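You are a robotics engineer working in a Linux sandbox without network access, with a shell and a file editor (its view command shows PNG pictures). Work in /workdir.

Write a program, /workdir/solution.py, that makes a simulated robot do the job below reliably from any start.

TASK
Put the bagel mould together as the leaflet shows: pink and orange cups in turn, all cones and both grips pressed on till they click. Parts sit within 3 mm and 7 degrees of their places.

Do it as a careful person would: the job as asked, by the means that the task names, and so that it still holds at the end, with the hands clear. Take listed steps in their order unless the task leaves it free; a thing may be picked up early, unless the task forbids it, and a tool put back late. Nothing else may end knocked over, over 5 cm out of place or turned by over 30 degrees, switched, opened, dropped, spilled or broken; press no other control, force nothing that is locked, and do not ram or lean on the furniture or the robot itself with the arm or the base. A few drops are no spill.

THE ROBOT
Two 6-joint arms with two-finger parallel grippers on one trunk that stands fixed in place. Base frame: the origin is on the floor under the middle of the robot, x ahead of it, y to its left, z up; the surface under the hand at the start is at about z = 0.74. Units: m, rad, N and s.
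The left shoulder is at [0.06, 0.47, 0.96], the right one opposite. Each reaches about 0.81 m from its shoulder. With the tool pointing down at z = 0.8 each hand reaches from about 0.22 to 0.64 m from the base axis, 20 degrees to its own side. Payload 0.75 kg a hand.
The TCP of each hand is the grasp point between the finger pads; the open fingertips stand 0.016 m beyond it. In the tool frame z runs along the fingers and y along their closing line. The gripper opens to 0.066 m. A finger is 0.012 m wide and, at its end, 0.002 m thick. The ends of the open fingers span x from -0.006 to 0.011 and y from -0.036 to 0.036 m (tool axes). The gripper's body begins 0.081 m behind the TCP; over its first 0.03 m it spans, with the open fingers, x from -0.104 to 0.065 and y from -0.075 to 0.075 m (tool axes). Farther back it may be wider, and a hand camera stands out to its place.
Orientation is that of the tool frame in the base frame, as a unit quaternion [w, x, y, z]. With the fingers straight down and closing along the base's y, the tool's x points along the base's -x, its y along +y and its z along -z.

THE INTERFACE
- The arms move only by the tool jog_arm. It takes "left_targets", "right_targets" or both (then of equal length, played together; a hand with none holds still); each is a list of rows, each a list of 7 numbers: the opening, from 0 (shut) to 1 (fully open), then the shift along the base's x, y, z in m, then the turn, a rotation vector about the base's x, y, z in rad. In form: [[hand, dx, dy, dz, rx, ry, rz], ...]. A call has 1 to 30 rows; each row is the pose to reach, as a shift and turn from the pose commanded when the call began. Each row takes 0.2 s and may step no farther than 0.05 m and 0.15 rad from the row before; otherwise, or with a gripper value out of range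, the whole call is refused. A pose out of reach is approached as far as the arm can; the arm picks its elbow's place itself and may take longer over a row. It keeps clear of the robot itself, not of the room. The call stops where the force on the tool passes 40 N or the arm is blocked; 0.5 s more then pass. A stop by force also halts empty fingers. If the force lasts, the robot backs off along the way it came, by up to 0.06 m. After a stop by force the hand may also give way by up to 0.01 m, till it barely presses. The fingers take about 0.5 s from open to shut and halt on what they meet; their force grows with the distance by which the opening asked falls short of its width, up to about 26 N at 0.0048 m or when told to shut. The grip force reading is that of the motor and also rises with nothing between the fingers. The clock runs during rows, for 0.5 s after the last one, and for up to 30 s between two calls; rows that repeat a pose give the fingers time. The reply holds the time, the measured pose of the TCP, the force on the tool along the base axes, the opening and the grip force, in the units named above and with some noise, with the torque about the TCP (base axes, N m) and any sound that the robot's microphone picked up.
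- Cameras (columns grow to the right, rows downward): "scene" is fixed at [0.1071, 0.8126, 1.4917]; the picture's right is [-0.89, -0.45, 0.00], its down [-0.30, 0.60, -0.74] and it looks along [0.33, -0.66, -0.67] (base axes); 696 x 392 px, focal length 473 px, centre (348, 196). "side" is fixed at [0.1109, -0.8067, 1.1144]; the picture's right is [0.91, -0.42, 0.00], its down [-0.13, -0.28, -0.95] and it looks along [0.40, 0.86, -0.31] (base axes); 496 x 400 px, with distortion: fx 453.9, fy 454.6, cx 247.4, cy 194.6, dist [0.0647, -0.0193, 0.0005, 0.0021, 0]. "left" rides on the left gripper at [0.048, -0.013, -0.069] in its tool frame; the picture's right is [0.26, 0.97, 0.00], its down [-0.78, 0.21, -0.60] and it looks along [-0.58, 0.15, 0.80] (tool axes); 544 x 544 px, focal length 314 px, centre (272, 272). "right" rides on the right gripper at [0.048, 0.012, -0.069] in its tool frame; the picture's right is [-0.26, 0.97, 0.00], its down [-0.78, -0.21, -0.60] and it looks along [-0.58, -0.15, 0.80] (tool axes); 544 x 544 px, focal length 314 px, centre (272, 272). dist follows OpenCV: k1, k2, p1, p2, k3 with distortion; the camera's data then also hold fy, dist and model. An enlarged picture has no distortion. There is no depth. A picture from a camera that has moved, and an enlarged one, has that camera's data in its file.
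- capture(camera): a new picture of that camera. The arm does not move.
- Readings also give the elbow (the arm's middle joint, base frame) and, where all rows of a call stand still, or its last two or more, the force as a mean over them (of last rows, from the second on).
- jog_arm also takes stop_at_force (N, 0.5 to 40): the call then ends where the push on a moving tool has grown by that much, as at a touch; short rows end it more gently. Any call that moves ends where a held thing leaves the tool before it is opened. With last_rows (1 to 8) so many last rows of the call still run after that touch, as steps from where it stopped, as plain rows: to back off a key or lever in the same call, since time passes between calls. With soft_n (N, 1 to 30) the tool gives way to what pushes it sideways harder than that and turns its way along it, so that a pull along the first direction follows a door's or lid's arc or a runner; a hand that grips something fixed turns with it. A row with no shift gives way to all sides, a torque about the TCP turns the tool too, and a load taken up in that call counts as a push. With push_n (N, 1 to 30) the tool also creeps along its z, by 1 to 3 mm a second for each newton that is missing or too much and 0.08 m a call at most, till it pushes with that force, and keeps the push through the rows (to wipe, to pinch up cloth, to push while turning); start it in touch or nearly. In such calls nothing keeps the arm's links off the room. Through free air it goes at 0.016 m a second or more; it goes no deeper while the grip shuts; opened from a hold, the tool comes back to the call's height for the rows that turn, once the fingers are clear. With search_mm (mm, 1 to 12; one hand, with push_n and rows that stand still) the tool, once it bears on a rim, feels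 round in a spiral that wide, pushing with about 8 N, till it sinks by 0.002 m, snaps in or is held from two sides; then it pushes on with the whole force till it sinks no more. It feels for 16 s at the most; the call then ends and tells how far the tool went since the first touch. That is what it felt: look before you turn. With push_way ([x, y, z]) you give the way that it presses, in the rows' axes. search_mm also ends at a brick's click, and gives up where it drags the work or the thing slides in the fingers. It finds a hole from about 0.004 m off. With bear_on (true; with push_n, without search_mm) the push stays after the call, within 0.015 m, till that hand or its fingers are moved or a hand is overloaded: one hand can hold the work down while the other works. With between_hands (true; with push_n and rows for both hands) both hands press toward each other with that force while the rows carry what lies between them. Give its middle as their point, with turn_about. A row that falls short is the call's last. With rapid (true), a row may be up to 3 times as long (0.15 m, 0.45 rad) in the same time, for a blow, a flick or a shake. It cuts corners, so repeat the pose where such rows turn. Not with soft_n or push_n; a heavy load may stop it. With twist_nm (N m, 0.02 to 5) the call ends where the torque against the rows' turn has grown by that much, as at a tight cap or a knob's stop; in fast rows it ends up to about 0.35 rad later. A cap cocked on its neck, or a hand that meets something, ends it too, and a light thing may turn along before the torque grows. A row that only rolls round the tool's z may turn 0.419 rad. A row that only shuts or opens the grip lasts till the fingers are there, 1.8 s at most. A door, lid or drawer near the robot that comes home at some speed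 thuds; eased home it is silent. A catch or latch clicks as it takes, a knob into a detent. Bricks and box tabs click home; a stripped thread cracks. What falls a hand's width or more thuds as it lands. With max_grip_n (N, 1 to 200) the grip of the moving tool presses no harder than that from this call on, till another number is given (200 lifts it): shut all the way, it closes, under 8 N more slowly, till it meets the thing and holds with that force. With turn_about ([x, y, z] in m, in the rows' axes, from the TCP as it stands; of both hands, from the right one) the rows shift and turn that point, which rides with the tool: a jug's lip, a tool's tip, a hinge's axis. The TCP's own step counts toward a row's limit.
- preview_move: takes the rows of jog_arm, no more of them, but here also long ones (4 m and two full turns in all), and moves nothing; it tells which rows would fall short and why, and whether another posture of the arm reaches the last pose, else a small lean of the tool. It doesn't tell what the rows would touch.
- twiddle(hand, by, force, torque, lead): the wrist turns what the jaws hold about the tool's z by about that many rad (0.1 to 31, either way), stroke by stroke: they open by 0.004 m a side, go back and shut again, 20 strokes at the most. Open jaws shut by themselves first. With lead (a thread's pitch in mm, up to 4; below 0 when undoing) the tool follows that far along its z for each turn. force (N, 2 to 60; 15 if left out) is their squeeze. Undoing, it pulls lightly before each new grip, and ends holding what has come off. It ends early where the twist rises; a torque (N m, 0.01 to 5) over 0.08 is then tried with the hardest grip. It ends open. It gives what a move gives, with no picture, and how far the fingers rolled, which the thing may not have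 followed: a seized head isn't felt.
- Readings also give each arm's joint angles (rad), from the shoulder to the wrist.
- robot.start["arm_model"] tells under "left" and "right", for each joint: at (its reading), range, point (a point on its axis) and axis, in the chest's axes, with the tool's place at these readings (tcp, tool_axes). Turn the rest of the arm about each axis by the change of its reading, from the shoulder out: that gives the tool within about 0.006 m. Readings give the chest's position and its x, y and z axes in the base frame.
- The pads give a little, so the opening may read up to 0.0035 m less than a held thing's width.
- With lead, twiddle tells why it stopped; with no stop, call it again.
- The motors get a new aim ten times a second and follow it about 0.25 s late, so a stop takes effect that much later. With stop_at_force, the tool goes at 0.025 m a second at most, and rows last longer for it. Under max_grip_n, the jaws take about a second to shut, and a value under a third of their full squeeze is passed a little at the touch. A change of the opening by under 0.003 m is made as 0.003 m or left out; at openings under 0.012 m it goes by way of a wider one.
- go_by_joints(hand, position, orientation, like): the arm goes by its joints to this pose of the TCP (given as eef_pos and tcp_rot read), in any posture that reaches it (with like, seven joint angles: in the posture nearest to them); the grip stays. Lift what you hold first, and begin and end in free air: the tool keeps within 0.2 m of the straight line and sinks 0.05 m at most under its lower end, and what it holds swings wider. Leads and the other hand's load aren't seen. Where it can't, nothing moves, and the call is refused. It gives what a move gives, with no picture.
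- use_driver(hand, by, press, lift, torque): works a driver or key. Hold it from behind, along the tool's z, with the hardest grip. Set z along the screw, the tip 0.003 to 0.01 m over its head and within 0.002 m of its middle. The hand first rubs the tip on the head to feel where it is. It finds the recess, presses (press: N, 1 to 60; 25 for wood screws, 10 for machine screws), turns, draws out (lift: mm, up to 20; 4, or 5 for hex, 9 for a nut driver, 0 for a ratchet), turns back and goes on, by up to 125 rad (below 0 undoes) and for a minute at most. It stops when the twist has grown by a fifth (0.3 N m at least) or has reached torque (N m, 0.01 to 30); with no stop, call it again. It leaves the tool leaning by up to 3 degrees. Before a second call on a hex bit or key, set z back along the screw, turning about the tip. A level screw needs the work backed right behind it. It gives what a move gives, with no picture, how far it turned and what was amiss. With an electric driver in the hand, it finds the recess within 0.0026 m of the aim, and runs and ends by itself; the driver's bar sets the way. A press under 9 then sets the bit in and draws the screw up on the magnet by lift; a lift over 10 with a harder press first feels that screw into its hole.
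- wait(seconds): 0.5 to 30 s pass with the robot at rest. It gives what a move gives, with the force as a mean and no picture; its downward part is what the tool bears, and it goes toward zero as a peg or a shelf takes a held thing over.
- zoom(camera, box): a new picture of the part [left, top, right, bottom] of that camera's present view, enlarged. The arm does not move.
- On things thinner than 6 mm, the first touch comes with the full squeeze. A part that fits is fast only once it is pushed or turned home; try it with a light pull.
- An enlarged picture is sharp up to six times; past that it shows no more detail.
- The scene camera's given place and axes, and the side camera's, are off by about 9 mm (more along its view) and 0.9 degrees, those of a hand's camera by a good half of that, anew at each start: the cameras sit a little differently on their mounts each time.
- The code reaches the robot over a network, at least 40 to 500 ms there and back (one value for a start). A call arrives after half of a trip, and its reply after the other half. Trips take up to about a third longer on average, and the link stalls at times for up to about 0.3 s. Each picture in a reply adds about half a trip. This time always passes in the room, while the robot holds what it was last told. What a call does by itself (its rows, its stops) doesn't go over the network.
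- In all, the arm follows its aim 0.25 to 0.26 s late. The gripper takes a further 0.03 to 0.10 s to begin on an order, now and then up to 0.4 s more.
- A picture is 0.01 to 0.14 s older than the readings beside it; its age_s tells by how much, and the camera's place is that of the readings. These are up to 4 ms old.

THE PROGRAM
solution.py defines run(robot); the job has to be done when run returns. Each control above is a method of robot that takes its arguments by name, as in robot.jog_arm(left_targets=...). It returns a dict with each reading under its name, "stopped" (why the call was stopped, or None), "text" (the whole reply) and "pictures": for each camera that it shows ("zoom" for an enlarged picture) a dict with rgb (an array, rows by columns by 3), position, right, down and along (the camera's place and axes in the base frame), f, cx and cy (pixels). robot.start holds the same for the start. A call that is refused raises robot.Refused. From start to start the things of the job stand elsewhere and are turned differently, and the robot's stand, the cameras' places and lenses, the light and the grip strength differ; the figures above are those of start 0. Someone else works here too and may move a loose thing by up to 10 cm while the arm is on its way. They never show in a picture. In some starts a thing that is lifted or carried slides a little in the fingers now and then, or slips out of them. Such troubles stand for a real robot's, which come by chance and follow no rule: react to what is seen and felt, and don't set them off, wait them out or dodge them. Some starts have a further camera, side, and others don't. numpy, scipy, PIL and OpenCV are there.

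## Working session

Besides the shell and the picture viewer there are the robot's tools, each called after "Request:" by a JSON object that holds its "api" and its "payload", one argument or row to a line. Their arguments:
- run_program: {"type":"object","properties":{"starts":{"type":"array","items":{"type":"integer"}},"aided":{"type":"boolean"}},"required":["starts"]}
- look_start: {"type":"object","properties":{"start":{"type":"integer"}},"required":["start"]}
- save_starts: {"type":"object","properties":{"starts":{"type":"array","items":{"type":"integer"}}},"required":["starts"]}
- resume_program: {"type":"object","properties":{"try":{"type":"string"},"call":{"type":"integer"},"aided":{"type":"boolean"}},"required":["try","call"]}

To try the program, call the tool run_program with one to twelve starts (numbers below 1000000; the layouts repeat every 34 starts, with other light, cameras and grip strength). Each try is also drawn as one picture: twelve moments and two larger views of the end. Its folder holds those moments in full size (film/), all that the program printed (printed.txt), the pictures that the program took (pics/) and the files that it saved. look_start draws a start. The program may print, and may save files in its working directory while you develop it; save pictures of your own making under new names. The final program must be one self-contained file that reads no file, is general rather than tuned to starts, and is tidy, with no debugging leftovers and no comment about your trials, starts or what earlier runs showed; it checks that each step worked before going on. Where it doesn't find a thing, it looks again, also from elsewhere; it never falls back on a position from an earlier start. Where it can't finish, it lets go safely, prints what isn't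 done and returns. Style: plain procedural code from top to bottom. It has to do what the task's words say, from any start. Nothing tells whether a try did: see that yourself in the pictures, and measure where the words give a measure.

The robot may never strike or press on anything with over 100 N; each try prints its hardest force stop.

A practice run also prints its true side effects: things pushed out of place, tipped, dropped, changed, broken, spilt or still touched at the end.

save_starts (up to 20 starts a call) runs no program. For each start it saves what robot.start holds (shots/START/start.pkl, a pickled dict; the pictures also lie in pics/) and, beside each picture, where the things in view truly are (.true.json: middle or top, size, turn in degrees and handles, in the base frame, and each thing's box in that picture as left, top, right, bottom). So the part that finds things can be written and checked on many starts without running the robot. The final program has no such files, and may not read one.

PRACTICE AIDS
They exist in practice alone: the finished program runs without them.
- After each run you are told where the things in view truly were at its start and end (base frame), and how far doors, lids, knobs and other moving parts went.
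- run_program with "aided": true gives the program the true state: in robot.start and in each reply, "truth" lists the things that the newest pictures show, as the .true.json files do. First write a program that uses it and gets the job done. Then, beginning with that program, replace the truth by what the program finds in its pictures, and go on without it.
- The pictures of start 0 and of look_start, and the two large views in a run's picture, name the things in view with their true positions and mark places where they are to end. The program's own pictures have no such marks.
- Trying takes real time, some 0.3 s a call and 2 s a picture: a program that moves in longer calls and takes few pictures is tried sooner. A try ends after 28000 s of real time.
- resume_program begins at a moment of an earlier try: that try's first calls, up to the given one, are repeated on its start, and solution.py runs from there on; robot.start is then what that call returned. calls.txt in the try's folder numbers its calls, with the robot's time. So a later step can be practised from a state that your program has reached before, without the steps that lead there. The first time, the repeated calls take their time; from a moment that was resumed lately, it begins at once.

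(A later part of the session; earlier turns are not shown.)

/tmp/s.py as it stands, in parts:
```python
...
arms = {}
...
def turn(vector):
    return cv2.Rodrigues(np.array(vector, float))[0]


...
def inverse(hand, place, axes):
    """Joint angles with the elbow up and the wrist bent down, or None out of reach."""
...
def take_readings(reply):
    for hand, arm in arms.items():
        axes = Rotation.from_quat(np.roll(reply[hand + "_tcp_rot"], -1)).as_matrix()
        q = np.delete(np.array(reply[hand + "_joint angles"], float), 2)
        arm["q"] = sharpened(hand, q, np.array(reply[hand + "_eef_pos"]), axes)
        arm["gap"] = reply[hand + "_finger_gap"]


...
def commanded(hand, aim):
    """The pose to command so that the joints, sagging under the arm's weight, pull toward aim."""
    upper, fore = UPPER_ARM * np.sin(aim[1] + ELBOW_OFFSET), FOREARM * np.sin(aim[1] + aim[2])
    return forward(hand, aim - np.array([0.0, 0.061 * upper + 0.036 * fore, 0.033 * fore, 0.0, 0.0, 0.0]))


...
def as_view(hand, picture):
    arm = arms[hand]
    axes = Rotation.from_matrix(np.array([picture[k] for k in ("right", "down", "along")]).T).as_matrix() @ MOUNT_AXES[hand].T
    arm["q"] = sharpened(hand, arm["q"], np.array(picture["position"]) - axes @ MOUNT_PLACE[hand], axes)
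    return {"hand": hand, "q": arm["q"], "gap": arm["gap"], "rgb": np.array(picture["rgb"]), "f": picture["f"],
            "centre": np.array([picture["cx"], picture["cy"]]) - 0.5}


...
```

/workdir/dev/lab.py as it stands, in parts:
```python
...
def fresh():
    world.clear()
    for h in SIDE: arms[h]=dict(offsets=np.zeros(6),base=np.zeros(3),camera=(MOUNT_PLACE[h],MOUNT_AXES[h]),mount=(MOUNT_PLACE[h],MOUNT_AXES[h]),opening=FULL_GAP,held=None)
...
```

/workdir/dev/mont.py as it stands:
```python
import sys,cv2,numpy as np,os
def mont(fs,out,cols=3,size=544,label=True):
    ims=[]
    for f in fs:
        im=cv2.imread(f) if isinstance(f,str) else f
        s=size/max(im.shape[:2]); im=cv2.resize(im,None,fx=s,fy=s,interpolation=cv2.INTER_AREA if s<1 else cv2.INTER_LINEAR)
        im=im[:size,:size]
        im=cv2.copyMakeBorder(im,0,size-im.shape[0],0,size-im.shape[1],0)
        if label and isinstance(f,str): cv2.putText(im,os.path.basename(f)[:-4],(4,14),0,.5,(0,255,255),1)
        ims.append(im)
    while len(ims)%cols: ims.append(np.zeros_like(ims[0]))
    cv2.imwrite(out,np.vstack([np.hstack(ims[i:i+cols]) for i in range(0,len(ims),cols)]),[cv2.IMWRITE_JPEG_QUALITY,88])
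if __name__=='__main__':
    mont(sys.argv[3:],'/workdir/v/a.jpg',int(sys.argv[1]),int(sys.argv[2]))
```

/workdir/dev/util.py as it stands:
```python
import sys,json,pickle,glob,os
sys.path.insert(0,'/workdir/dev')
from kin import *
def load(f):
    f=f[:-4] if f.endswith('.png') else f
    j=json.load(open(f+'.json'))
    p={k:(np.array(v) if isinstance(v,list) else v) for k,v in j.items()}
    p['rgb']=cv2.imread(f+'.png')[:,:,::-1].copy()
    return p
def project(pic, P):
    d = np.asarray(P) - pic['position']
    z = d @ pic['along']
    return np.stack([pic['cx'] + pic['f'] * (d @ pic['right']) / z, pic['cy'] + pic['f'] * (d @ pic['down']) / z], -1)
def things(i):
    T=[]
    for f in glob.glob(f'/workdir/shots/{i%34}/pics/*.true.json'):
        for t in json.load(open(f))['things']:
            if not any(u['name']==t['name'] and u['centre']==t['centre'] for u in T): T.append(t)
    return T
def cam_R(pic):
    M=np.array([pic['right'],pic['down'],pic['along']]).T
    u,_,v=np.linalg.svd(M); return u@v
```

```bash
cd /workdir/dev && cat > a3.py <<'E'
from lab import *
def series(folder,h):
    L=pickle.load(open(f'/workdir/runs/{folder}/log.pkl','rb')); fresh(); out=[]; prev=None; aim=None
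    for i,(name,kw,r) in enumerate(L):
        if name in('capture','zoom'):
            p=list(r['pictures'].values())[0]
            if kw['camera']==h and name=='capture':
                q=arms[h]['q']; as_view(h,dict(p,rgb=np.zeros((2,2,3)))); out.append(dict(i=i,pic=True,dq=arms[h]['q']-q,q=arms[h]['q']))
            continue
        q0=arms[h].get('q'); take_readings(r)
        if name=='jog_arm' and h+'_targets' in kw and q0 is not None:
            row=np.array(kw[h+'_targets'][-1]); q=arms[h]['q']; c=commanded(h,q0)
            a=inverse(h,*c); b=inverse(h,c[0]+row[1:4],turn(row[4:])@c[1])
            out.append(dict(i=i,pic=False,n=len(kw[h+'_targets']),dc=None if b is None else b-a,dq=q-q0,q=q,F=np.array(r[h+'_force']),M=np.array(r[h+'_wrist_torque']),stop=r['stopped'],t=r['time_s'],gap=r[h+'_finger_gap']))
    return out
if __name__=='__main__':
    for st in (3,10,12,14,30):
        print('start',st)
        for d in series(f'007_start{st}','right'):
            if not d['pic'] and d['gap']<.01 and d['dc'] is not None:
                print(f"{d['i']:3d} n{d['n']:2d} t{d['t']:6.1f} dc",(d['dc']*1000).round(1),' dq',(d['dq']*1000).round(1),' F',d['F'])
                if d['F'][2]>9: break
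E
timeout 200 python3 a3.py
```

```text
start 3
 48 n21 t 103.0 dc [-358.3 -240.5  239.9 -205.4 -148.7 2042.5]  dq [-362.7 -216.3  274.  -168.3 -186.  2010.5]  F [ 6.9  5.3 -2.3]
 49 n20 t 107.9 dc [-342.3  -14.6  283.2  -20.3 -241.4 1659. ]  dq [-336.5  -55.2  261.8  -78.3 -215.2 1715.4]  F [1.5 0.9 2.1]
 50 n 2 t 109.1 dc [ -0.3  40.9  19.9  36.3 -64.5 -43.9]  dq [ -0.6  41.3  17.1  28.6 -60.4 -34.3]  F [2.  0.3 2. ]
 51 n 1 t 110.1 dc [ 6.4  1.2 -0.   7.3 -4.  -8.7]  dq [ 3.3  3.9 -0.6  6.9  0.6 -8.8]  F [0.1 0.4 1.8]
 52 n 1 t 111.2 dc [-11.    0.1  -0.2  13.2  -4.2 -13. ]  dq [ -4.7   1.9   1.7  10.8  -7.2 -13.7]  F [0.  0.1 1.4]
 53 n 1 t 112.4 dc [ -2.8  -0.    0.   18.3   7.2 -15.8]  dq [ -5.2   1.4  -1.5  26.9   2.4 -24. ]  F [-0.3  0.1  1.5]
 54 n 3 t 113.8 dc [  9.6   0.7 -28.7 -41.4  19.1  39.5]  dq [  3.5  -0.6 -15.6 -31.2  15.3  28.8]  F [-6.3 -0.7  2.3]
 55 n 2 t 115.0 dc [ 0.   8.4 -0.2  5.6 -7.5 -6.6]  dq [ 1.   6.6 -1.6 -2.1  0.1  2. ]  F [-5.4 -1.3  1.7]
 56 n 2 t 116.1 dc [ 0.   8.5 -0.3  5.5 -7.4 -6.5]  dq [-0.5  8.8 -3.6  7.6 -0.8 -7.1]  F [-4.9 -1.8  2.8]
 57 n 2 t 117.3 dc [ 0.   8.6 -0.4  5.6 -7.3 -6.6]  dq [-0.1  0.7 -1.6  3.4 -2.1 -4.9]  F [-9.1 -3.5  8.7]
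 58 n 2 t 118.6 dc [  0.   12.9  -0.7   8.5 -10.9 -10. ]  dq [ -1.4   2.4  -0.8   9.7  -2.9 -12.4]  F [-15.2  -5.6  16.1]
start 10
 38 n18 t  82.7 dc [  80.1 -123.5  -24.7 -374.5  111.  2180.4]  dq [  72.2 -104.2   19.3 -352.5   59.1 2162.4]  F [ 4.4  1.5 -2.1]
 39 n18 t  87.0 dc [  61.2   78.4   46.6 -315.3  -21.  2130.8]  dq [  64.3   35.4   41.9 -326.3    6.2 2142.2]  F [ 1.6 -0.5  1.6]
 40 n 2 t  88.0 dc [ -6.   36.4  17.3   6.8 -60.3  -9. ]  dq [ -0.   42.7   5.7   1.7 -56.3  -2.6]  F [1.4 0.4 1.4]
 41 n 1 t  88.9 dc [-0.5 -0.1  0.  -6.6 13.6 -0.7]  dq [-1.2 -0.2  6.5 -0.2 -2.2 -1.2]  F [1.  0.2 0.2]
 42 n 2 t  90.0 dc [  6.7   0.8 -24.   -1.2   9.2   7.2]  dq [-0.2  0.5 -6.3 -0.5  9.8  0.3]  F [-5.7 -2.1 -0.3]
 43 n 1 t  90.8 dc [ 1.   0.  -1.2 -0.3  0.3  0.4]  dq [ 1.2  2.  -9.   2.2  5.   0.4]  F [-6. -3.  1.]
 44 n 2 t  91.9 dc [-0.3 -0.3 20.2 -2.4  0.2 -0.2]  dq [ 3.9  1.9  6.3 -7.5  3.3  9.2]  F [1.5 0.3 1.1]
 45 n 2 t  93.0 dc [ 0.   7.1  0.8  0.2 -7.9 -0.3]  dq [ 0.2  3.5  2.1  0.1 -5.7 -0. ]  F [0.5 0.3 0.9]
 46 n 2 t  94.0 dc [ 0.   7.2  0.7  0.2 -7.9 -0.3]  dq [ -0.3   4.1   2.3   0.4 -10.2  -0.8]  F [-0.6  0.1  6.8]
 47 n 2 t  95.1 dc [ 0.   7.3  0.5  0.2 -7.8 -0.3]  dq [-0.1  0.3 -0.3  0.  -0.2 -0.1]  F [-3.6 -1.6 10.6]
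start 12
 48 n20 t  98.0 dc [-129.6  -82.7 -116.7 -397.6  159.3 2312.7]  dq [-137.3  -69.8  -47.9 -367.4   85.8 2288.9]  F [-0.9 -0.5 -2.9]
 49 n19 t 102.5 dc [-126.5  100.     9.9 -318.7   -9.9 2039.9]  dq [-121.4   69.4  -27.  -331.7   36.7 2049.1]  F [ 2.  -0.4  1.4]
 50 n 2 t 103.6 dc [ -2.9  34.8  14.6  11.8 -45.4 -15.5]  dq [ -2.7  39.6  10.4   2.7 -45.9 -12.1]  F [2.2 1.1 0.7]
 51 n 1 t 104.4 dc [ 6.8  0.1 -0.1 -0.2 -0.2 10.7]  dq [ 1.2  3.4  3.2 -0.5 -2.4 12.5]  F [-1.6 -0.2  1. ]
 52 n 1 t 105.3 dc [  1.    0.    0.1 -10.4  -6.7  -9.9]  dq [  1.2   0.8  -0.1   0.1  -3.1 -13.9]  F [-2.9 -0.3  2.1]
 53 n 1 t 106.2 dc [ 0.3  0.   0.  -5.8 -4.1 17. ]  dq [ 3.   0.6 -0.9 -9.2  0.2 13.8]  F [-7.3 -1.8  3.4]
 54 n 1 t 107.0 dc [-8.2  0.1 -0.1  8.  -3.6 -7.1]  dq [-2.2 -0.6  1.   4.7 -2.1  0.1]  F [-7.  -0.7  2.7]
 55 n 2 t 108.1 dc [ 0.   7.2  0.5 -0.3 -7.7  0.6]  dq [-0.9  0.7 -1.1  0.1  0.3 -0.9]  F [-8.4 -1.5  7.6]
 56 n 2 t 109.2 dc [ 0.   7.2  0.5 -0.3 -7.7  0.6]  dq [-0.3  0.8 -0.8  0.1 -1.9 -0.3]  F [-15.9  -3.3  13.5]
start 14
 39 n20 t  75.9 dc [-537.3  310.9 -687.8  673.1  359.6  801.3]  dq [-538.6  300.5 -663.5  684.3  337.8  779.4]  F [-2.7 -0.5  1.2]
 40 n 2 t  76.9 dc [ -4.2  29.9  18.9   7.2 -55.4 -15.4]  dq [ -1.9  29.8   6.9  -0.2 -55.3  -6.9]  F [2.  0.5 1.8]
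 41 n 1 t  77.7 dc [-2.1  1.4  8.2  7.4  9.  -2.6]  dq [ -4.4   1.5  13.3  16.5  -2.  -13.1]  F [1.7 0.6 1.2]
 42 n 2 t  78.6 dc [  8.1   1.9 -23.2 -15.5   4.8  15.4]  dq [  5.6   1.4  -2.4 -16.1   4.7  16.3]  F [-3.3 -1.7  0.8]
 43 n 1 t  79.4 dc [ -9.3   0.1  -5.   12.6   0.8 -11.6]  dq [ -7.4  -0.1  -3.3  11.8  -0.5 -14.6]  F [-6.6 -2.1  0. ]
 44 n 1 t  80.2 dc [  9.9   0.1  -1.  -11.2   1.1  14.4]  dq [  4.9   0.8 -10.   -4.3   9.4  15.1]  F [-6.7 -2.5  0.5]
 45 n 2 t  81.1 dc [ 0.   6.8  1.  -0.3 -7.8  0.7]  dq [ 0.2  7.3 -1.8 -0.6  0.5  0.7]  F [-7.3 -2.3  1.5]
 46 n 2 t  82.1 dc [ 0.   6.9  0.8 -0.3 -7.7  0.7]  dq [  0.5   3.2  -1.1  -1.6 -12.1   1.8]  F [-1.5 -0.5  1.4]
 47 n 2 t  83.1 dc [ 0.   6.9  0.8 -0.3 -7.7  0.7]  dq [-0.1  5.   1.4 -0.3 -6.3  0.5]  F [-2.3 -0.9  2.2]
 48 n 2 t  84.0 dc [  0.   10.6   0.8  -0.5 -11.3   1.1]  dq [ 0.2  1.7  0.4 -2.1 -4.1  1.4]  F [-7.1 -2.5 10.2]
start 30
 53 n21 t 101.5 dc [-334.3 -129.8  -15.3 -381.4  140.4 2137.6]  dq [-348.7 -106.5   27.7 -346.1   96.9 2105.7]  F [ 5.8  4.7 -1.3]
 54 n21 t 106.3 dc [-353.5   66.9   68.4 -327.9  -15.2 2088.8]  dq [-344.6   34.4   39.7 -348.8   24.1 2106.5]  F [1.6 0.  1.3]
 55 n 3 t 107.5 dc [ -4.2  43.  -16.2  14.1 -36.4 -17.2]  dq [ -4.5  50.2 -14.9   9.5 -25.8 -11.1]  F [-6.3 -1.3  1.8]
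 56 n 1 t 108.4 dc [ 6.4 -0.  -0.  -7.6 12.4 -0.3]  dq [-0.  -0.1  0.1  0.8 -4.  -4.9]  F [-0.5  0.3  1. ]
 57 n 1 t 109.3 dc [ 0.5 -0.1  0.  -2.6  9.2 10.8]  dq [ 2.4  0.5  3.6 -6.9  7.1  8.4]  F [-1.2 -0.2  1.2]
 58 n 1 t 110.1 dc [-7.9  0.1 -3.9 10.1  1.9 -9.1]  dq [-0.5  0.8 -2.   1.   7.4 -3.6]  F [-4.2 -0.4  0.6]
 59 n 1 t 111.0 dc [ -1.4   0.1  -3.3   2.7 -10.9   6.7]  dq [-6.   1.  -1.4 13.  -5.9  1. ]  F [-5.3 -0.5  0.4]
 60 n 2 t 112.0 dc [ 0.   7.2  0.7 -0.  -7.9  0. ]  dq [ -0.6   0.5   1.7   2.  -11.9  -1.5]  F [-5.1 -1.2  1.4]
 61 n 2 t 113.0 dc [ 0.   7.2  0.6 -0.  -7.8  0. ]  dq [-0.5  5.5 -2.3 -0.  -3.3 -0.5]  F [-11.7  -2.2   7.1]
 62 n 2 t 114.0 dc [ 0.   7.3  0.5 -0.  -7.8  0. ]  dq [-0.1  1.1 -1.9 -0.   0.7  1.7]  F [-9.2 -1.8  9.8]
```

```bash
cd /workdir; ls; ls dev; cat dev/p1_arm.py
```

```text
dev
pics
runs
shots
solution.py
start0
v
a3.py
an1.py
an2.py
base.py
build.sh
cal.pkl
cal2.pkl
devtools.py
e1.py
e2.py
e3.py
e4.py
efit.py
f0.py
f1.py
f2.py
f3.py
f4.py
f5.py
ffit.py
fing.pkl
guard.py
kin.py
lab.py
mock.py
mont.py
old_p1.py
p1_arm.py
p2_see.py
p4_plan.py
t1.py
util.py
"""Puts the bagel mould together as the leaflet shows: pink cups, orange cups, cones, grips.

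Both arms are first calibrated with their own cameras against the fingers and the mould's frame.
Every part is then measured close up before it is taken, and again in the fingers before it is set.
"""
import cv2
import numpy as np
from scipy import ndimage
from scipy.spatial.transform import Rotation

TABLE = 0.74
UP = np.array([0.0, 0.0, 1.0])
SIDE = {"left": -1.0, "right": 1.0}
OTHER = {"left": "right", "right": "left"}

# The arm: link lengths, the joint ranges that are used, and each joint's dead band.
UPPER_ARM, ELBOW_OFFSET, FOREARM, HAND = 0.30594, 0.1974, 0.300, 0.1998
JOINT_LOW = np.array([-1.2, -1.0, 0.60, -2.5, 0.25, -2.93])
JOINT_HIGH = np.array([1.9, 1.12, 2.70, 2.5, 2.0, 2.93])
DEAD_BAND = np.array([0.003, 0.020, 0.008, 0.003, 0.0035, 0.003])

# The hand, in its tool frame: the middle of the fingertips and the camera's nominal mount.
FULL_GAP = 0.066
TIP = np.array([0.0027, 0.0, 0.0168])
MOUNT_PLACE = {hand: np.array([0.0477, 0.013 * s, -0.070]) for hand, s in SIDE.items()}
MOUNT_AXES = {hand: Rotation.from_matrix([[-0.256 * s, -0.7757, -0.5769],
                                          [0.9667, -0.2051 * s, -0.1532 * s],
                                          [0.0, -0.5969, 0.8023]]).as_matrix() for hand, s in SIDE.items()}

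link = {}
arms = {}
world = {}


# ---------------------------------------------------------------- geometry

def length(v):
    return np.linalg.norm(v, axis=-1)


def wrap(angle):
    return (angle + np.pi) % (2 * np.pi) - np.pi


def turn(vector):
    return cv2.Rodrigues(np.array(vector, float))[0]


def turn_of(matrix):
    return Rotation.from_matrix(matrix).as_rotvec()


def about_z(angle):
    c, s = np.cos(angle), np.sin(angle)
    return np.array([[c, -s, 0.0], [s, c, 0.0], [0.0, 0.0, 1.0]])


def about_y(angle):
    c, s = np.cos(angle), np.sin(angle)
    return np.array([[c, 0.0, s], [0.0, 1.0, 0.0], [-s, 0.0, c]])


def bearing(v):
    return np.arctan2(v[1], v[0])


def tool_axes(heading, lean):
    """Closing line level, camera side toward heading; with lean > 0 the fingers point that way too."""
    return about_z(heading + np.pi) @ about_y(np.pi + lean)


def solve(misses, start, guess, spread, softness, rounds=3):
    """Robust least squares; guess and spread are what is known beforehand."""
    x, spread = np.array(start, float), np.array(spread, float)
    for _ in range(rounds):
        miss = misses(x)
        slope = np.array([misses(x + step) - miss for step in np.diag(1e-4 * spread)]) / 1e-4
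        weighted = slope / (1 + (miss / softness) ** 2)
        x -= spread * np.linalg.solve(weighted @ slope.T + np.eye(len(x)), weighted @ miss + (x - guess) / spread)
    return x


# ---------------------------------------------------------------- kinematics

def shoulder(hand):
    return np.array([0.06, -0.47 * SIDE[hand], 0.96])


def forward(hand, q):
    s = SIDE[hand]
    waist = about_z(s * q[0])
    fore = waist @ about_y(q[1] + q[2])
    axes = fore @ about_z(s * q[3]) @ about_y(q[4]) @ about_z(s * q[5])
    elbow = shoulder(hand) + UPPER_ARM * waist @ about_y(q[1] + ELBOW_OFFSET)[:, 2]
    return elbow + FOREARM * fore[:, 2] + HAND * axes[:, 2], axes


def inverse(hand, place, axes):
    """Joint angles with the elbow up and the wrist bent down, or None out of reach."""
    s = SIDE[hand]
    wrist = place - HAND * axes[:, 2] - shoulder(hand)
    reach = np.sqrt(wrist @ wrist)
    if not 0.1 < reach < UPPER_ARM + FOREARM:
        return None
    bend = np.arccos((reach ** 2 - UPPER_ARM ** 2 - FOREARM ** 2) / (2 * UPPER_ARM * FOREARM))
    lift = np.arccos(wrist[2] / reach) - np.arctan2(FOREARM * np.sin(bend), UPPER_ARM + FOREARM * np.cos(bend))
    rest = (about_z(bearing(wrist)) @ about_y(lift + bend)).T @ axes
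    return np.array([s * bearing(wrist), lift - ELBOW_OFFSET, bend + ELBOW_OFFSET, s * bearing(rest[:, 2]),
                     np.arccos(max(-1.0, min(1.0, rest[2, 2]))), s * np.arctan2(rest[2, 1], -rest[2, 0])])


def pose_miss(pose, goal):
    return np.r_[goal[0] - pose[0], turn_of(goal[1] @ pose[1].T)]


def jacobian(hand, q):
    pose = forward(hand, q)
    return np.array([pose_miss(pose, forward(hand, q + step)) for step in 1e-5 * np.eye(6)]).T / 1e-5


def tool_pose(hand, q=None):
    """Where the tool truly is at these readings, by the calibration."""
    arm = arms[hand]
    place, axes = forward(hand, (arm["q"] if q is None else q) + arm["offsets"])
    return place + arm["base"], axes


def joints_for(hand, place, axes, slack=0.0):
    """The readings at which the tool truly has this pose, or None outside the joint ranges."""
    arm = arms[hand]
    q = inverse(hand, place - arm["base"], axes)
    if q is None:
        return None
    q = q - arm["offsets"]
    return q if (q > JOINT_LOW - slack).all() and (q < JOINT_HIGH + slack).all() else None


# ---------------------------------------------------------------- moving

def sharpened(hand, q, place, axes):
    """The joint readings are coarse; a pose reading sharpens them."""
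    weight = np.array([5.0, 5.0, 5.0, 1.0, 1.0, 1.0])
    rows = np.vstack([jacobian(hand, q) * weight[:, None], 0.15 * np.eye(6)])
    miss = np.r_[pose_miss(forward(hand, q), (place, axes)) * weight, np.zeros(6)]
    return q + np.linalg.lstsq(rows, miss, rcond=None)[0]


def take_readings(reply):
    for hand, arm in arms.items():
        axes = Rotation.from_quat(np.roll(reply[hand + "_tcp_rot"], -1)).as_matrix()
        q = np.delete(np.array(reply[hand + "_joint angles"], float), 2)
        arm["q"] = sharpened(hand, q, np.array(reply[hand + "_eef_pos"]), axes)
        arm["gap"] = reply[hand + "_finger_gap"]


def jog(hand, rows, **options):
    rows = [[min(1.0, arms[hand]["opening"] / FULL_GAP)] + [float(v) for v in row] for row in rows]
    reply = link["robot"].jog_arm(**{hand + "_targets": rows}, **options)
    take_readings(reply)
    link["reply"] = reply
    return reply


def set_gap(hand, gap, **options):
    arms[hand]["opening"] = float(gap)
    jog(hand, [np.zeros(6)], **options)


def commanded(hand, aim):
    """The pose to command so that the joints, sagging under the arm's weight, pull toward aim."""
    upper, fore = UPPER_ARM * np.sin(aim[1] + ELBOW_OFFSET), FOREARM * np.sin(aim[1] + aim[2])
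    return forward(hand, aim - np.array([0.0, 0.061 * upper + 0.036 * fore, 0.033 * fore, 0.0, 0.0, 0.0]))


def steps(hand, start, end, pace=1.0):
    """Aims on the straight line in joint space, each a row's length from the last."""
    poses = [commanded(hand, aim) for aim in np.linspace(start, end, 7)]
    moves = np.array([pose_miss(a, b) for a, b in zip(poses, poses[1:])])
    rows = 6 * max(length(moves[:, :3]).max() / 0.044, length(moves[:, 3:]).max() / 0.125)
    return list(np.linspace(start, end, int(rows / pace) + 2)[1:])


def play(hand, aims, **options):
    """Sends aims as rows. False if the arm was stopped."""
    arm = arms[hand]
    for batch in np.array_split(aims, len(aims) // 23 + 1):
        origin = commanded(hand, arm["aim"])
        if jog(hand, [pose_miss(origin, commanded(hand, aim)) for aim in batch], **options)["stopped"]:
            arm["aim"] = arm["q"]
            return False
        arm["aim"] = batch[-1]
    return True


def drive(hand, waypoints, pace=1.0):
    """Follows straight lines in joint space, leading each joint by its dead band. False if it was stopped."""
    arm = arms[hand]
    here, aims = arm["q"], [arm["aim"]]
    lead = np.clip(arm["aim"] - here, -DEAD_BAND, DEAD_BAND)
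    for goal in waypoints:
        lead = np.where(abs(goal - here) > 3e-4, np.sign(goal - here) * DEAD_BAND, lead)
        if len(aims) == 1 and abs(here + lead - aims[0]).max() > 0.01:
            aims += steps(hand, aims[-1], here + lead)
        aims += steps(hand, aims[-1], goal + lead, pace)
        before, here = here, goal
    if abs(aims[-1] - aims[-2]).max() > 0.03:
        aims.insert(-1, 0.2 * aims[-2] + 0.8 * aims[-1])
    if not play(hand, aims[1:]):
        return False
    moved = (arm["q"] - before) * np.sign(lead) > 4e-4
    arm["aim"] = arm["q"] + np.where(moved, lead, np.clip(arm["aim"] - arm["q"], -DEAD_BAND, DEAD_BAND))
    return True


def settle(hand, place, axes, within):
    """Corrects the last millimetres, without reversing the stiff shoulder and elbow for little."""
    arm = arms[hand]
    weight = np.array([1.0, 1.0, 0.5, 0.04, 0.04, 0.04])
    for _ in range(4):
        miss = pose_miss(tool_pose(hand), (place, axes)) * weight
        if length(miss[:3]) < within and length(miss[3:]) < 0.0012:
            break
        rows, damping = jacobian(hand, arm["q"]) * weight[:, None], np.full(6, 0.005)
        for _ in range(3):
            step = np.linalg.solve(rows.T @ rows + np.diag(damping ** 2), rows.T @ miss)
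            damping[(step * (arm["aim"] - arm["q"]) < 0) & (abs(step) < 0.4 * DEAD_BAND) & (DEAD_BAND > 0.005)] = 30.0
        if not drive(hand, [arm["q"] + step]):
            return False
    return length((tool_pose(hand)[0] - place) * weight[:3]) < within + 0.002


def reach(hand, poses, within=None, pace=0.6):
    """Moves through nearby tool poses and, if asked, settles on the last."""
    waypoints = [joints_for(hand, *pose, slack=0.12) for pose in poses]
    if any(q is None for q in waypoints) or not drive(hand, waypoints, pace):
        return False
    return within is None or settle(hand, *poses[-1], within)
```

```bash
cd /workdir; cat dev/p2_see.py
```

```text
# ---------------------------------------------------------------- shapes

def lathe(*rings):
    angles = np.linspace(0, 2 * np.pi, 40, endpoint=False)
    return np.vstack([np.c_[r * np.cos(angles), r * np.sin(angles), np.full(40, z)] for r, z in rings])


def slab(half_x, half_y, corner, *heights):
    """A rounded rectangle at these heights."""
    return np.vstack([ring + np.sign(ring) * [half_x - corner, half_y - corner, 0.0]
                      for ring in (lathe((corner, z))[1::2] for z in heights)])


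# The frame's origin is the middle of the plate's top; a part's is the middle of its underside.
PLATE = 0.018
HOLES = [np.array([0.0836 * i, 0.0418 * j, 0.0]) for i in (-1, 0, 1) for j in (-1, 1)]
HOLE_RADIUS = 0.0292
RIBS = [np.array([0.149 * i, 0.0, 0.0]) for i in (-1, 1)]
FLANGE, CUP_HEIGHT, CUP_FLOOR, CONE_HEIGHT, GRIP_HEIGHT = 0.017, 0.029, 0.002, 0.035, 0.016
SOLIDS = {
    "cup": [lathe((0.0315, FLANGE), (0.0315, FLANGE + 0.002)), lathe((0.028, FLANGE), (0.028, CUP_HEIGHT)),
            lathe((0.022, 0.0), (0.027, 0.005), (0.028, FLANGE))],
    "cone": [lathe((0.0107, 0.0), (0.0107, 0.001), (0.0075, 0.008)),
             lathe((0.0077, 0.006), (0.006, 0.032), (0.0045, CONE_HEIGHT))],
    "grip": [np.vstack([slab(0.030, 0.010, 0.003, 0.0, 0.013), slab(0.028, 0.008, 0.003, GRIP_HEIGHT)])],
    "frame": [slab(0.134, 0.092, 0.004, 0.0, -PLATE), slab(0.160, 0.040, 0.004, 0.008, -PLATE)],
}
SHAPE = {"pink": "cup", "orange": "cup", "cone": "cone", "grip": "grip"}
COUNT = {"pink": 3, "orange": 3, "cone": 6, "grip": 2}
LYING = about_y(np.radians(97.0))


def frame_lines():
    """The plate's edges as short lines that have the plate on their left, seen from above."""
    circle = lathe((HOLE_RADIUS, 0.0))[::-1]
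    lines = [np.stack([circle, np.roll(circle, -1, axis=0)], 1) + hole for hole in HOLES]
    for a, b, count in (((-0.125, -0.092), (0.125, -0.092), 50), ((0.134, -0.085), (0.134, -0.046), 9),
                        ((0.160, -0.026), (0.160, 0.026), 14), ((0.134, 0.046), (0.134, 0.085), 9)):
        row = np.linspace((*a, 0.0), (*b, 0.0), count + 1)
        lines += [np.stack([row[:-1], row[1:]], 1) * sign for sign in (1, -1)]
    return np.vstack(lines)


def finger_lines(gap):
    """The edges that outline both fingertips in the hand's camera."""
    lines = []
    for a, b, count in (((0.0096, 0.0125, -0.024), (0.005, 0.001, 0.0), 12), ((0.005, 0.0, 0.0), (-0.005, 0.0, 0.0), 8),
                        ((-0.005, 0.0, 0.0), (-0.0172, 0.0033, -0.036), 12)):
        row = np.linspace(a, b, count + 3)[1:-1] + TIP + [0.0, gap / 2, 0.0]
        lines += [np.stack([row[:-1], row[1:]], 1), np.stack([row[1:], row[:-1]], 1) * [1, -1, 1]]
    return np.vstack(lines)


def finger_solids(gap):
    corners = np.array([(x, y, z) for z, xs, ys in ((0.0, (-0.005, 0.005), (0.0, 0.002)),
                                                    (-0.06, (-0.026, 0.017), (0.005, 0.031)),
                                                    (-0.085, (-0.034, 0.02), (0.007, 0.031))) for x in xs for y in ys])
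    return [(corners + TIP + [0.0, gap / 2, 0.0]) * [1, s, 1] for s in (1, -1)]


# ---------------------------------------------------------------- pictures

def take_view(hand):
    return as_view(hand, link["robot"].capture(camera=hand)["pictures"][hand])


def as_view(hand, picture):
    arm = arms[hand]
    axes = Rotation.from_matrix(np.array([picture[k] for k in ("right", "down", "along")]).T).as_matrix() @ MOUNT_AXES[hand].T
    arm["q"] = sharpened(hand, arm["q"], np.array(picture["position"]) - axes @ MOUNT_PLACE[hand], axes)
    return {"hand": hand, "q": arm["q"], "gap": arm["gap"], "rgb": np.array(picture["rgb"]), "f": picture["f"],
            "centre": np.array([picture["cx"], picture["cy"]]) - 0.5}


def camera_pose(view):
    arm = arms[view["hand"]]
    place, axes = tool_pose(view["hand"], view["q"])
    return place + axes @ arm["camera"][0], axes @ arm["camera"][1]


def seen_from(camera, pose):
    """A pose in the axes of another."""
    return (pose[0] - camera[0]) @ camera[1], camera[1].T @ pose[1]


def carried(carrier, pose):
    """The reverse of seen_from."""
    return carrier[0] + carrier[1] @ pose[0], carrier[1] @ pose[1]


def pixels(view, pose, points):
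    """Where points of a thing show whose pose is given in the camera's axes."""
    local = points @ pose[1].T + pose[0]
    return view["centre"] + view["f"] * local[..., :2] / np.maximum(local[..., 2:], 0.004)


def base_pixels(view, points):
    return pixels(view, seen_from(camera_pose(view), (np.zeros(3), np.eye(3))), points)


def on_level(view, spots, height):
    """The points at this height that show at these pixels."""
    place, axes = camera_pose(view)
    rays = np.c_[(np.reshape(spots, (-1, 2)) - view["centre"]) / view["f"], np.ones(np.size(spots) // 2)] @ axes.T
    return place + rays * (height - place[2]) / np.minimum(rays[:, 2:], -0.02)


def paint(mask, view, pose, pieces, margin):
    for piece in pieces:
        if (piece @ pose[1][2] + pose[0][2]).max() > 0.004:
            hull = cv2.convexHull(np.round(pixels(view, pose, piece)).astype(np.int32))
            cv2.fillConvexPoly(mask, hull, 1)
            cv2.polylines(mask, [hull], True, 1, 2 * margin)
    return mask


def finger_mask(view, margin=4):
    pose = seen_from(arms[view["hand"]]["camera"], (np.zeros(3), np.eye(3)))
    return paint(np.zeros(view["rgb"].shape[:2], np.uint8), view, pose, finger_solids(view["gap"]), margin)


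def things_mask(view, things, margin=4):
    """The fingers and these things, as they should show."""
    mask, camera = finger_mask(view), camera_pose(view)
    for thing in things:
        paint(mask, view, seen_from(camera, thing["pose"]), SOLIDS[SHAPE.get(thing["kind"], "frame")], margin)
    return mask


def feature(view, name):
    """A picture in which the named thing is brighter than what lies around it."""
    rgb = cv2.GaussianBlur(view["rgb"].astype(np.float32), (0, 0), 0.8)
    r, g, b = cv2.split(rgb)
    total = r + g + b + 30
    if name == "frame":
        return np.log(r + b + 20) * 1.5
    if name == "cup":
        return np.tanh((r - g) / total * 8)
    if name == "grip":
        return np.tanh(((g + b) / 2 - r) / total * 4) * 2
    if name == "cone":
        return np.log(np.maximum(np.minimum(g, b) - np.maximum(r - g, 0) * 0.7, 0) + 40) * 2
    dark = np.median(rgb[total < np.percentile(total, 8)], axis=0) + 0.1
    tint = length(rgb - (total[..., None] - 30) * dark / dark.sum()) / (total + 30)
    return -np.minimum(tint / 0.03 + np.maximum(total - 360, 0) / 150, 1.3)


def sample(image, spots, outside=0.0):
    flat = cv2.remap(image, spots.reshape(len(spots), -1, 2).astype(np.float32), None, cv2.INTER_LINEAR, borderValue=outside)
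    return flat.reshape(spots.shape[:-1] + image.shape[2:])


# ---------------------------------------------------------------- fitting outlines

def silhouette(view, pose, pieces):
    """The outline of a union of convex pieces, as short lines."""
    spots = [pixels(view, pose, piece).astype(np.float32) for piece in pieces]
    hulls = [cv2.convexHull(spot, clockwise=True, returnPoints=False).ravel() for spot in spots]
    lines = []
    for i, (piece, spot, hull) in enumerate(zip(pieces, spots, hulls)):
        loop = np.r_[hull, hull[0]]
        run = np.r_[0.0, np.cumsum(length(np.diff(spot[loop], axis=0)))]
        marks = np.linspace(0.0, run[-1], int(np.clip(run[-1] / 4, 24, 120)))
        row = np.array([np.interp(marks, run, column) for column in piece[loop].T]).T
        outer = [all(cv2.pointPolygonTest(spots[j][hulls[j]], (float(u), float(v)), True) < 0.2 for j in range(len(pieces)) if j != i)
                 for u, v in pixels(view, pose, (row[1:] + row[:-1]) / 2)]
        lines.append(np.stack([row[:-1], row[1:]], 1)[outer])
    return np.vstack(lines)


def line_normals(view, pose, lines):
    ends = pixels(view, pose, lines)
    along = ends[:, 1] - ends[:, 0]
    return ends.mean(1), along[:, ::-1] * [-1, 1] / (length(along)[:, None] + 1e-9)


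def match_edges(view, image, hidden, pose, lines, span):
    """For each line in sight, the steepest fall of the image across it."""
    spots, normals = line_normals(view, pose, lines)
    sight = sample(hidden.astype(np.float32), spots, 1.0) == 0
    sight &= (spots > 3).all(1) & (spots < np.array(hidden.shape[::-1]) - 4).all(1)
    if not sight.any():
        return None
    spots, normals = spots[sight], normals[sight]
    offsets = np.arange(-span - 2, span + 2.1, 0.5)
    across = spots[:, None] + normals[:, None] * offsets[:, None]
    fall = -ndimage.gaussian_filter1d(sample(image, np.clip(across, 0, np.array(hidden.shape[::-1]) - 1)), 1.3, axis=1, order=1)
    best, each = fall[:, 4:-4].argmax(1) + 4, np.arange(len(spots))
    a, b, c = fall[each, best - 1], fall[each, best], fall[each, best + 1]
    shift = offsets[best] + 0.5 * np.clip((a - c) / np.minimum(2 * (a - 2 * b + c), -1e-9), -1, 1)
    edges = spots + normals * shift[:, None]
    clear = (b > 0.02) & (sample(hidden.astype(np.float32), edges, 1.0) == 0)
    return {"points": lines[sight].mean(1)[clear], "edges": edges[clear], "normals": normals[clear],
            "sought": len(spots), "sight": sight.mean()}


def edge_misses(view, pose, match):
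    return ((pixels(view, pose, match["points"]) - match["edges"]) * match["normals"]).sum(1)


def fit_outline(view, image, hidden, outline, pose_of, guess, spread, spans, start=None):
    """Fits a pose to the image's edges. The outline is either lines or a list of convex pieces."""
    x = np.array(guess if start is None else start, float)
    for span in spans:
        lines = silhouette(view, pose_of(x), outline) if isinstance(outline, list) else outline
        match = match_edges(view, image, hidden, pose_of(x), lines, span)
        if match is None or len(match["points"]) < 8:
            return {"x": x, "share": 0.0, "sight": 0.0, "count": 0}
        noise = max(1.5, span / 3)
        x = solve(lambda y: edge_misses(view, pose_of(y), match) / noise, x, guess, spread, max(0.5, span / 5) / noise)
    count = np.exp(-(edge_misses(view, pose_of(x), match) / 1.2) ** 2).sum()
    return {"x": x, "share": count / match["sought"], "sight": match["sight"], "count": count}


def nudged(pose, x):
    return pose[0] + x[:3], turn(x[3:]) @ pose[1]


# ---------------------------------------------------------------- the table from above

CELL = 0.002
GRID = np.stack(np.meshgrid(np.arange(0.1, 1.1, CELL), np.arange(-0.9, 0.9, CELL), [0.0]), -1)[:, :, 0]


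def cell_of(points):
    return (points[..., :2] - GRID[0, 0, :2]) / CELL


def from_above(view, image, height, margin=4):
    """The image on the level grid; zero where it shows nothing."""
    return sample(np.where(finger_mask(view, margin), 0, image).astype(np.float32), base_pixels(view, GRID + height * UP))


def table_colour(view):
    """The usual colour of the table in this picture."""
    spots = np.mgrid[4:view["rgb"].shape[0]:8, 4:view["rgb"].shape[1]:8].reshape(2, -1)
    places = on_level(view, spots[::-1].T, TABLE)
    colours = view["rgb"][tuple(spots)].astype(float)
    green = colours[:, 1] / (colours.sum(1) + 30)
    usable = (finger_mask(view, 20)[tuple(spots)] == 0) & (colours[:, 1] < 1.5 * colours[:, 0])
    weight = usable * (0.01 + (abs(places[:, 0] - 0.5) < 0.25) * (abs(places[:, 1]) < 0.65))
    order = np.argsort(green)
    rank = np.cumsum(weight[order]) / weight.sum()
    return np.median(colours[order][(rank > 0.6) & (rank < 0.95) & usable[order]], axis=0)


def frame_stencil(yaw):
    grid = np.stack(np.meshgrid(*[np.arange(-48, 49) * 2 * CELL] * 2, [0.0]), -1)[:, :, 0] @ about_z(yaw)
    x, y = abs(grid[..., 0]), abs(grid[..., 1])
    plate = ((x < 0.134) & (y < 0.092)) | ((x < 0.16) & (y < 0.036))
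    holes = np.any([length(grid - hole) < HOLE_RADIUS for hole in HOLES], axis=0)
    return (np.where(plate & ~holes, 1.0, np.where(holes, -1.2, -0.6)) * ((x < 0.17) & (y < 0.115))).astype(np.float32)


def spot_frame(view):
    """The frame's rough pose, sought all over a picture."""
    r, _, b = table_colour(view)
    bright = np.clip((feature(view, "frame") - np.log(r + b + 20) * 1.5 - 0.4) * 5, -1, 1)
    plan = from_above(view, np.where(feature(view, "cup") > 0.35, -1.0, bright), TABLE + PLATE, 20)[::2, ::2].copy()
    finds = [(cv2.minMaxLoc(cv2.matchTemplate(plan, frame_stencil(yaw), cv2.TM_CCORR)), yaw) for yaw in np.radians(np.arange(0, 180, 4))]
    (_, _, _, (column, row)), yaw = max(finds, key=lambda find: find[0][1])
    return GRID[2 * (row + 48), 2 * (column + 48)] + (TABLE + PLATE) * UP, about_z(yaw)


def sight_frame(view, pose):
    """The frame's pose in the camera's axes, by its outline alone; None if it does not fit."""
    rough = seen_from(camera_pose(view), pose)
    fit = fit_outline(view, feature(view, "frame"), finger_mask(view, 8), frame_lines(), lambda x: nudged(rough, x),
                      np.zeros(6), [0.03, 0.03, 0.03, 0.1, 0.1, 0.1], (20, 14, 9, 6, 4, 3, 2))
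    return nudged(rough, fit["x"]) if fit["share"] > 0.6 and fit["sight"] > 0.45 else None


# ---------------------------------------------------------------- calibration

def calibrate_camera(views):
    """Finds how the camera sits on the hand from where the fingertips show."""
    hand = views[0]["hand"]
    mount, tool = (MOUNT_PLACE[hand], MOUNT_AXES[hand]), (np.zeros(3), np.eye(3))
    images, lines = [feature(view, "fingers") for view in views], finger_lines(views[0]["gap"])
    normals = line_normals(views[0], seen_from(mount, tool), lines)[1]
    shifts = np.stack(np.meshgrid(*[np.arange(-0.015, 0.0151, 0.0015)] * 3), -1).reshape(-1, 3)
    spots = pixels(views[0], seen_from(mount, tool), lines.mean(1) - shifts[:, None])
    image = np.mean(images, axis=0)
    contrast = (sample(image, spots - 4 * normals) - sample(image, spots + 4 * normals)).mean(1)
    fit = fit_outline(views[0], image, np.zeros(image.shape), lines, lambda x: seen_from(nudged(mount, x), tool), np.zeros(6),
                      [0.01, 0.01, 0.01, 0.012, 0.012, 0.012], (8, 5, 3, 2), np.r_[shifts[contrast.argmax()], 0, 0, 0])
    arms[hand]["mount"], arms[hand]["camera"] = nudged(mount, fit["x"]), nudged(mount, fit["x"])
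    return fit["share"]


def calibrate_arms(sightings):
    """Fits each arm's joint offsets, and the frame's pose, to (view, frame in camera) pairs. Returns the worst miss."""
    place, axes = world["frame"]["pose"]

    def misses(x):
        world["frame"]["pose"] = nudged((place, axes), np.r_[x[:2], 0, 0, 0, x[2]])
        for arm, y in zip(arms.values(), x[3:].reshape(2, 15)):
            arm["offsets"], arm["base"], arm["camera"] = y[:6], y[6:9], nudged(arm["mount"], y[9:])
        rows = []
        for view, sighted in sightings:
            camera = camera_pose(view)
            expected = seen_from(camera, world["frame"]["pose"])
            if expected[1][:, 0] @ sighted[1][:, 0] < 0:
                expected = expected[0], expected[1] @ about_z(np.pi)
            rows.append(pose_miss(expected, sighted) / np.repeat([0.0004 + 0.001 * sighted[0][2], 0.005], 3))
        return np.concatenate(rows)

    spread = np.r_[0.1, 0.1, 0.3, np.tile([0.02, 0.012, 0.012, 0.06, 0.06, 0.06] + [0.003] * 3 + [0.0004] * 3 + [0.006] * 3, 2)]
    guess = np.r_[0, 0, 0, np.tile(np.r_[np.zeros(8), 0.003, np.zeros(6)], 2)]
    x = solve(misses, solve(misses, guess, guess, spread, 1000.0), guess, spread, 2.5)
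    return abs(misses(x)).reshape(-1, 6).max(1)
```

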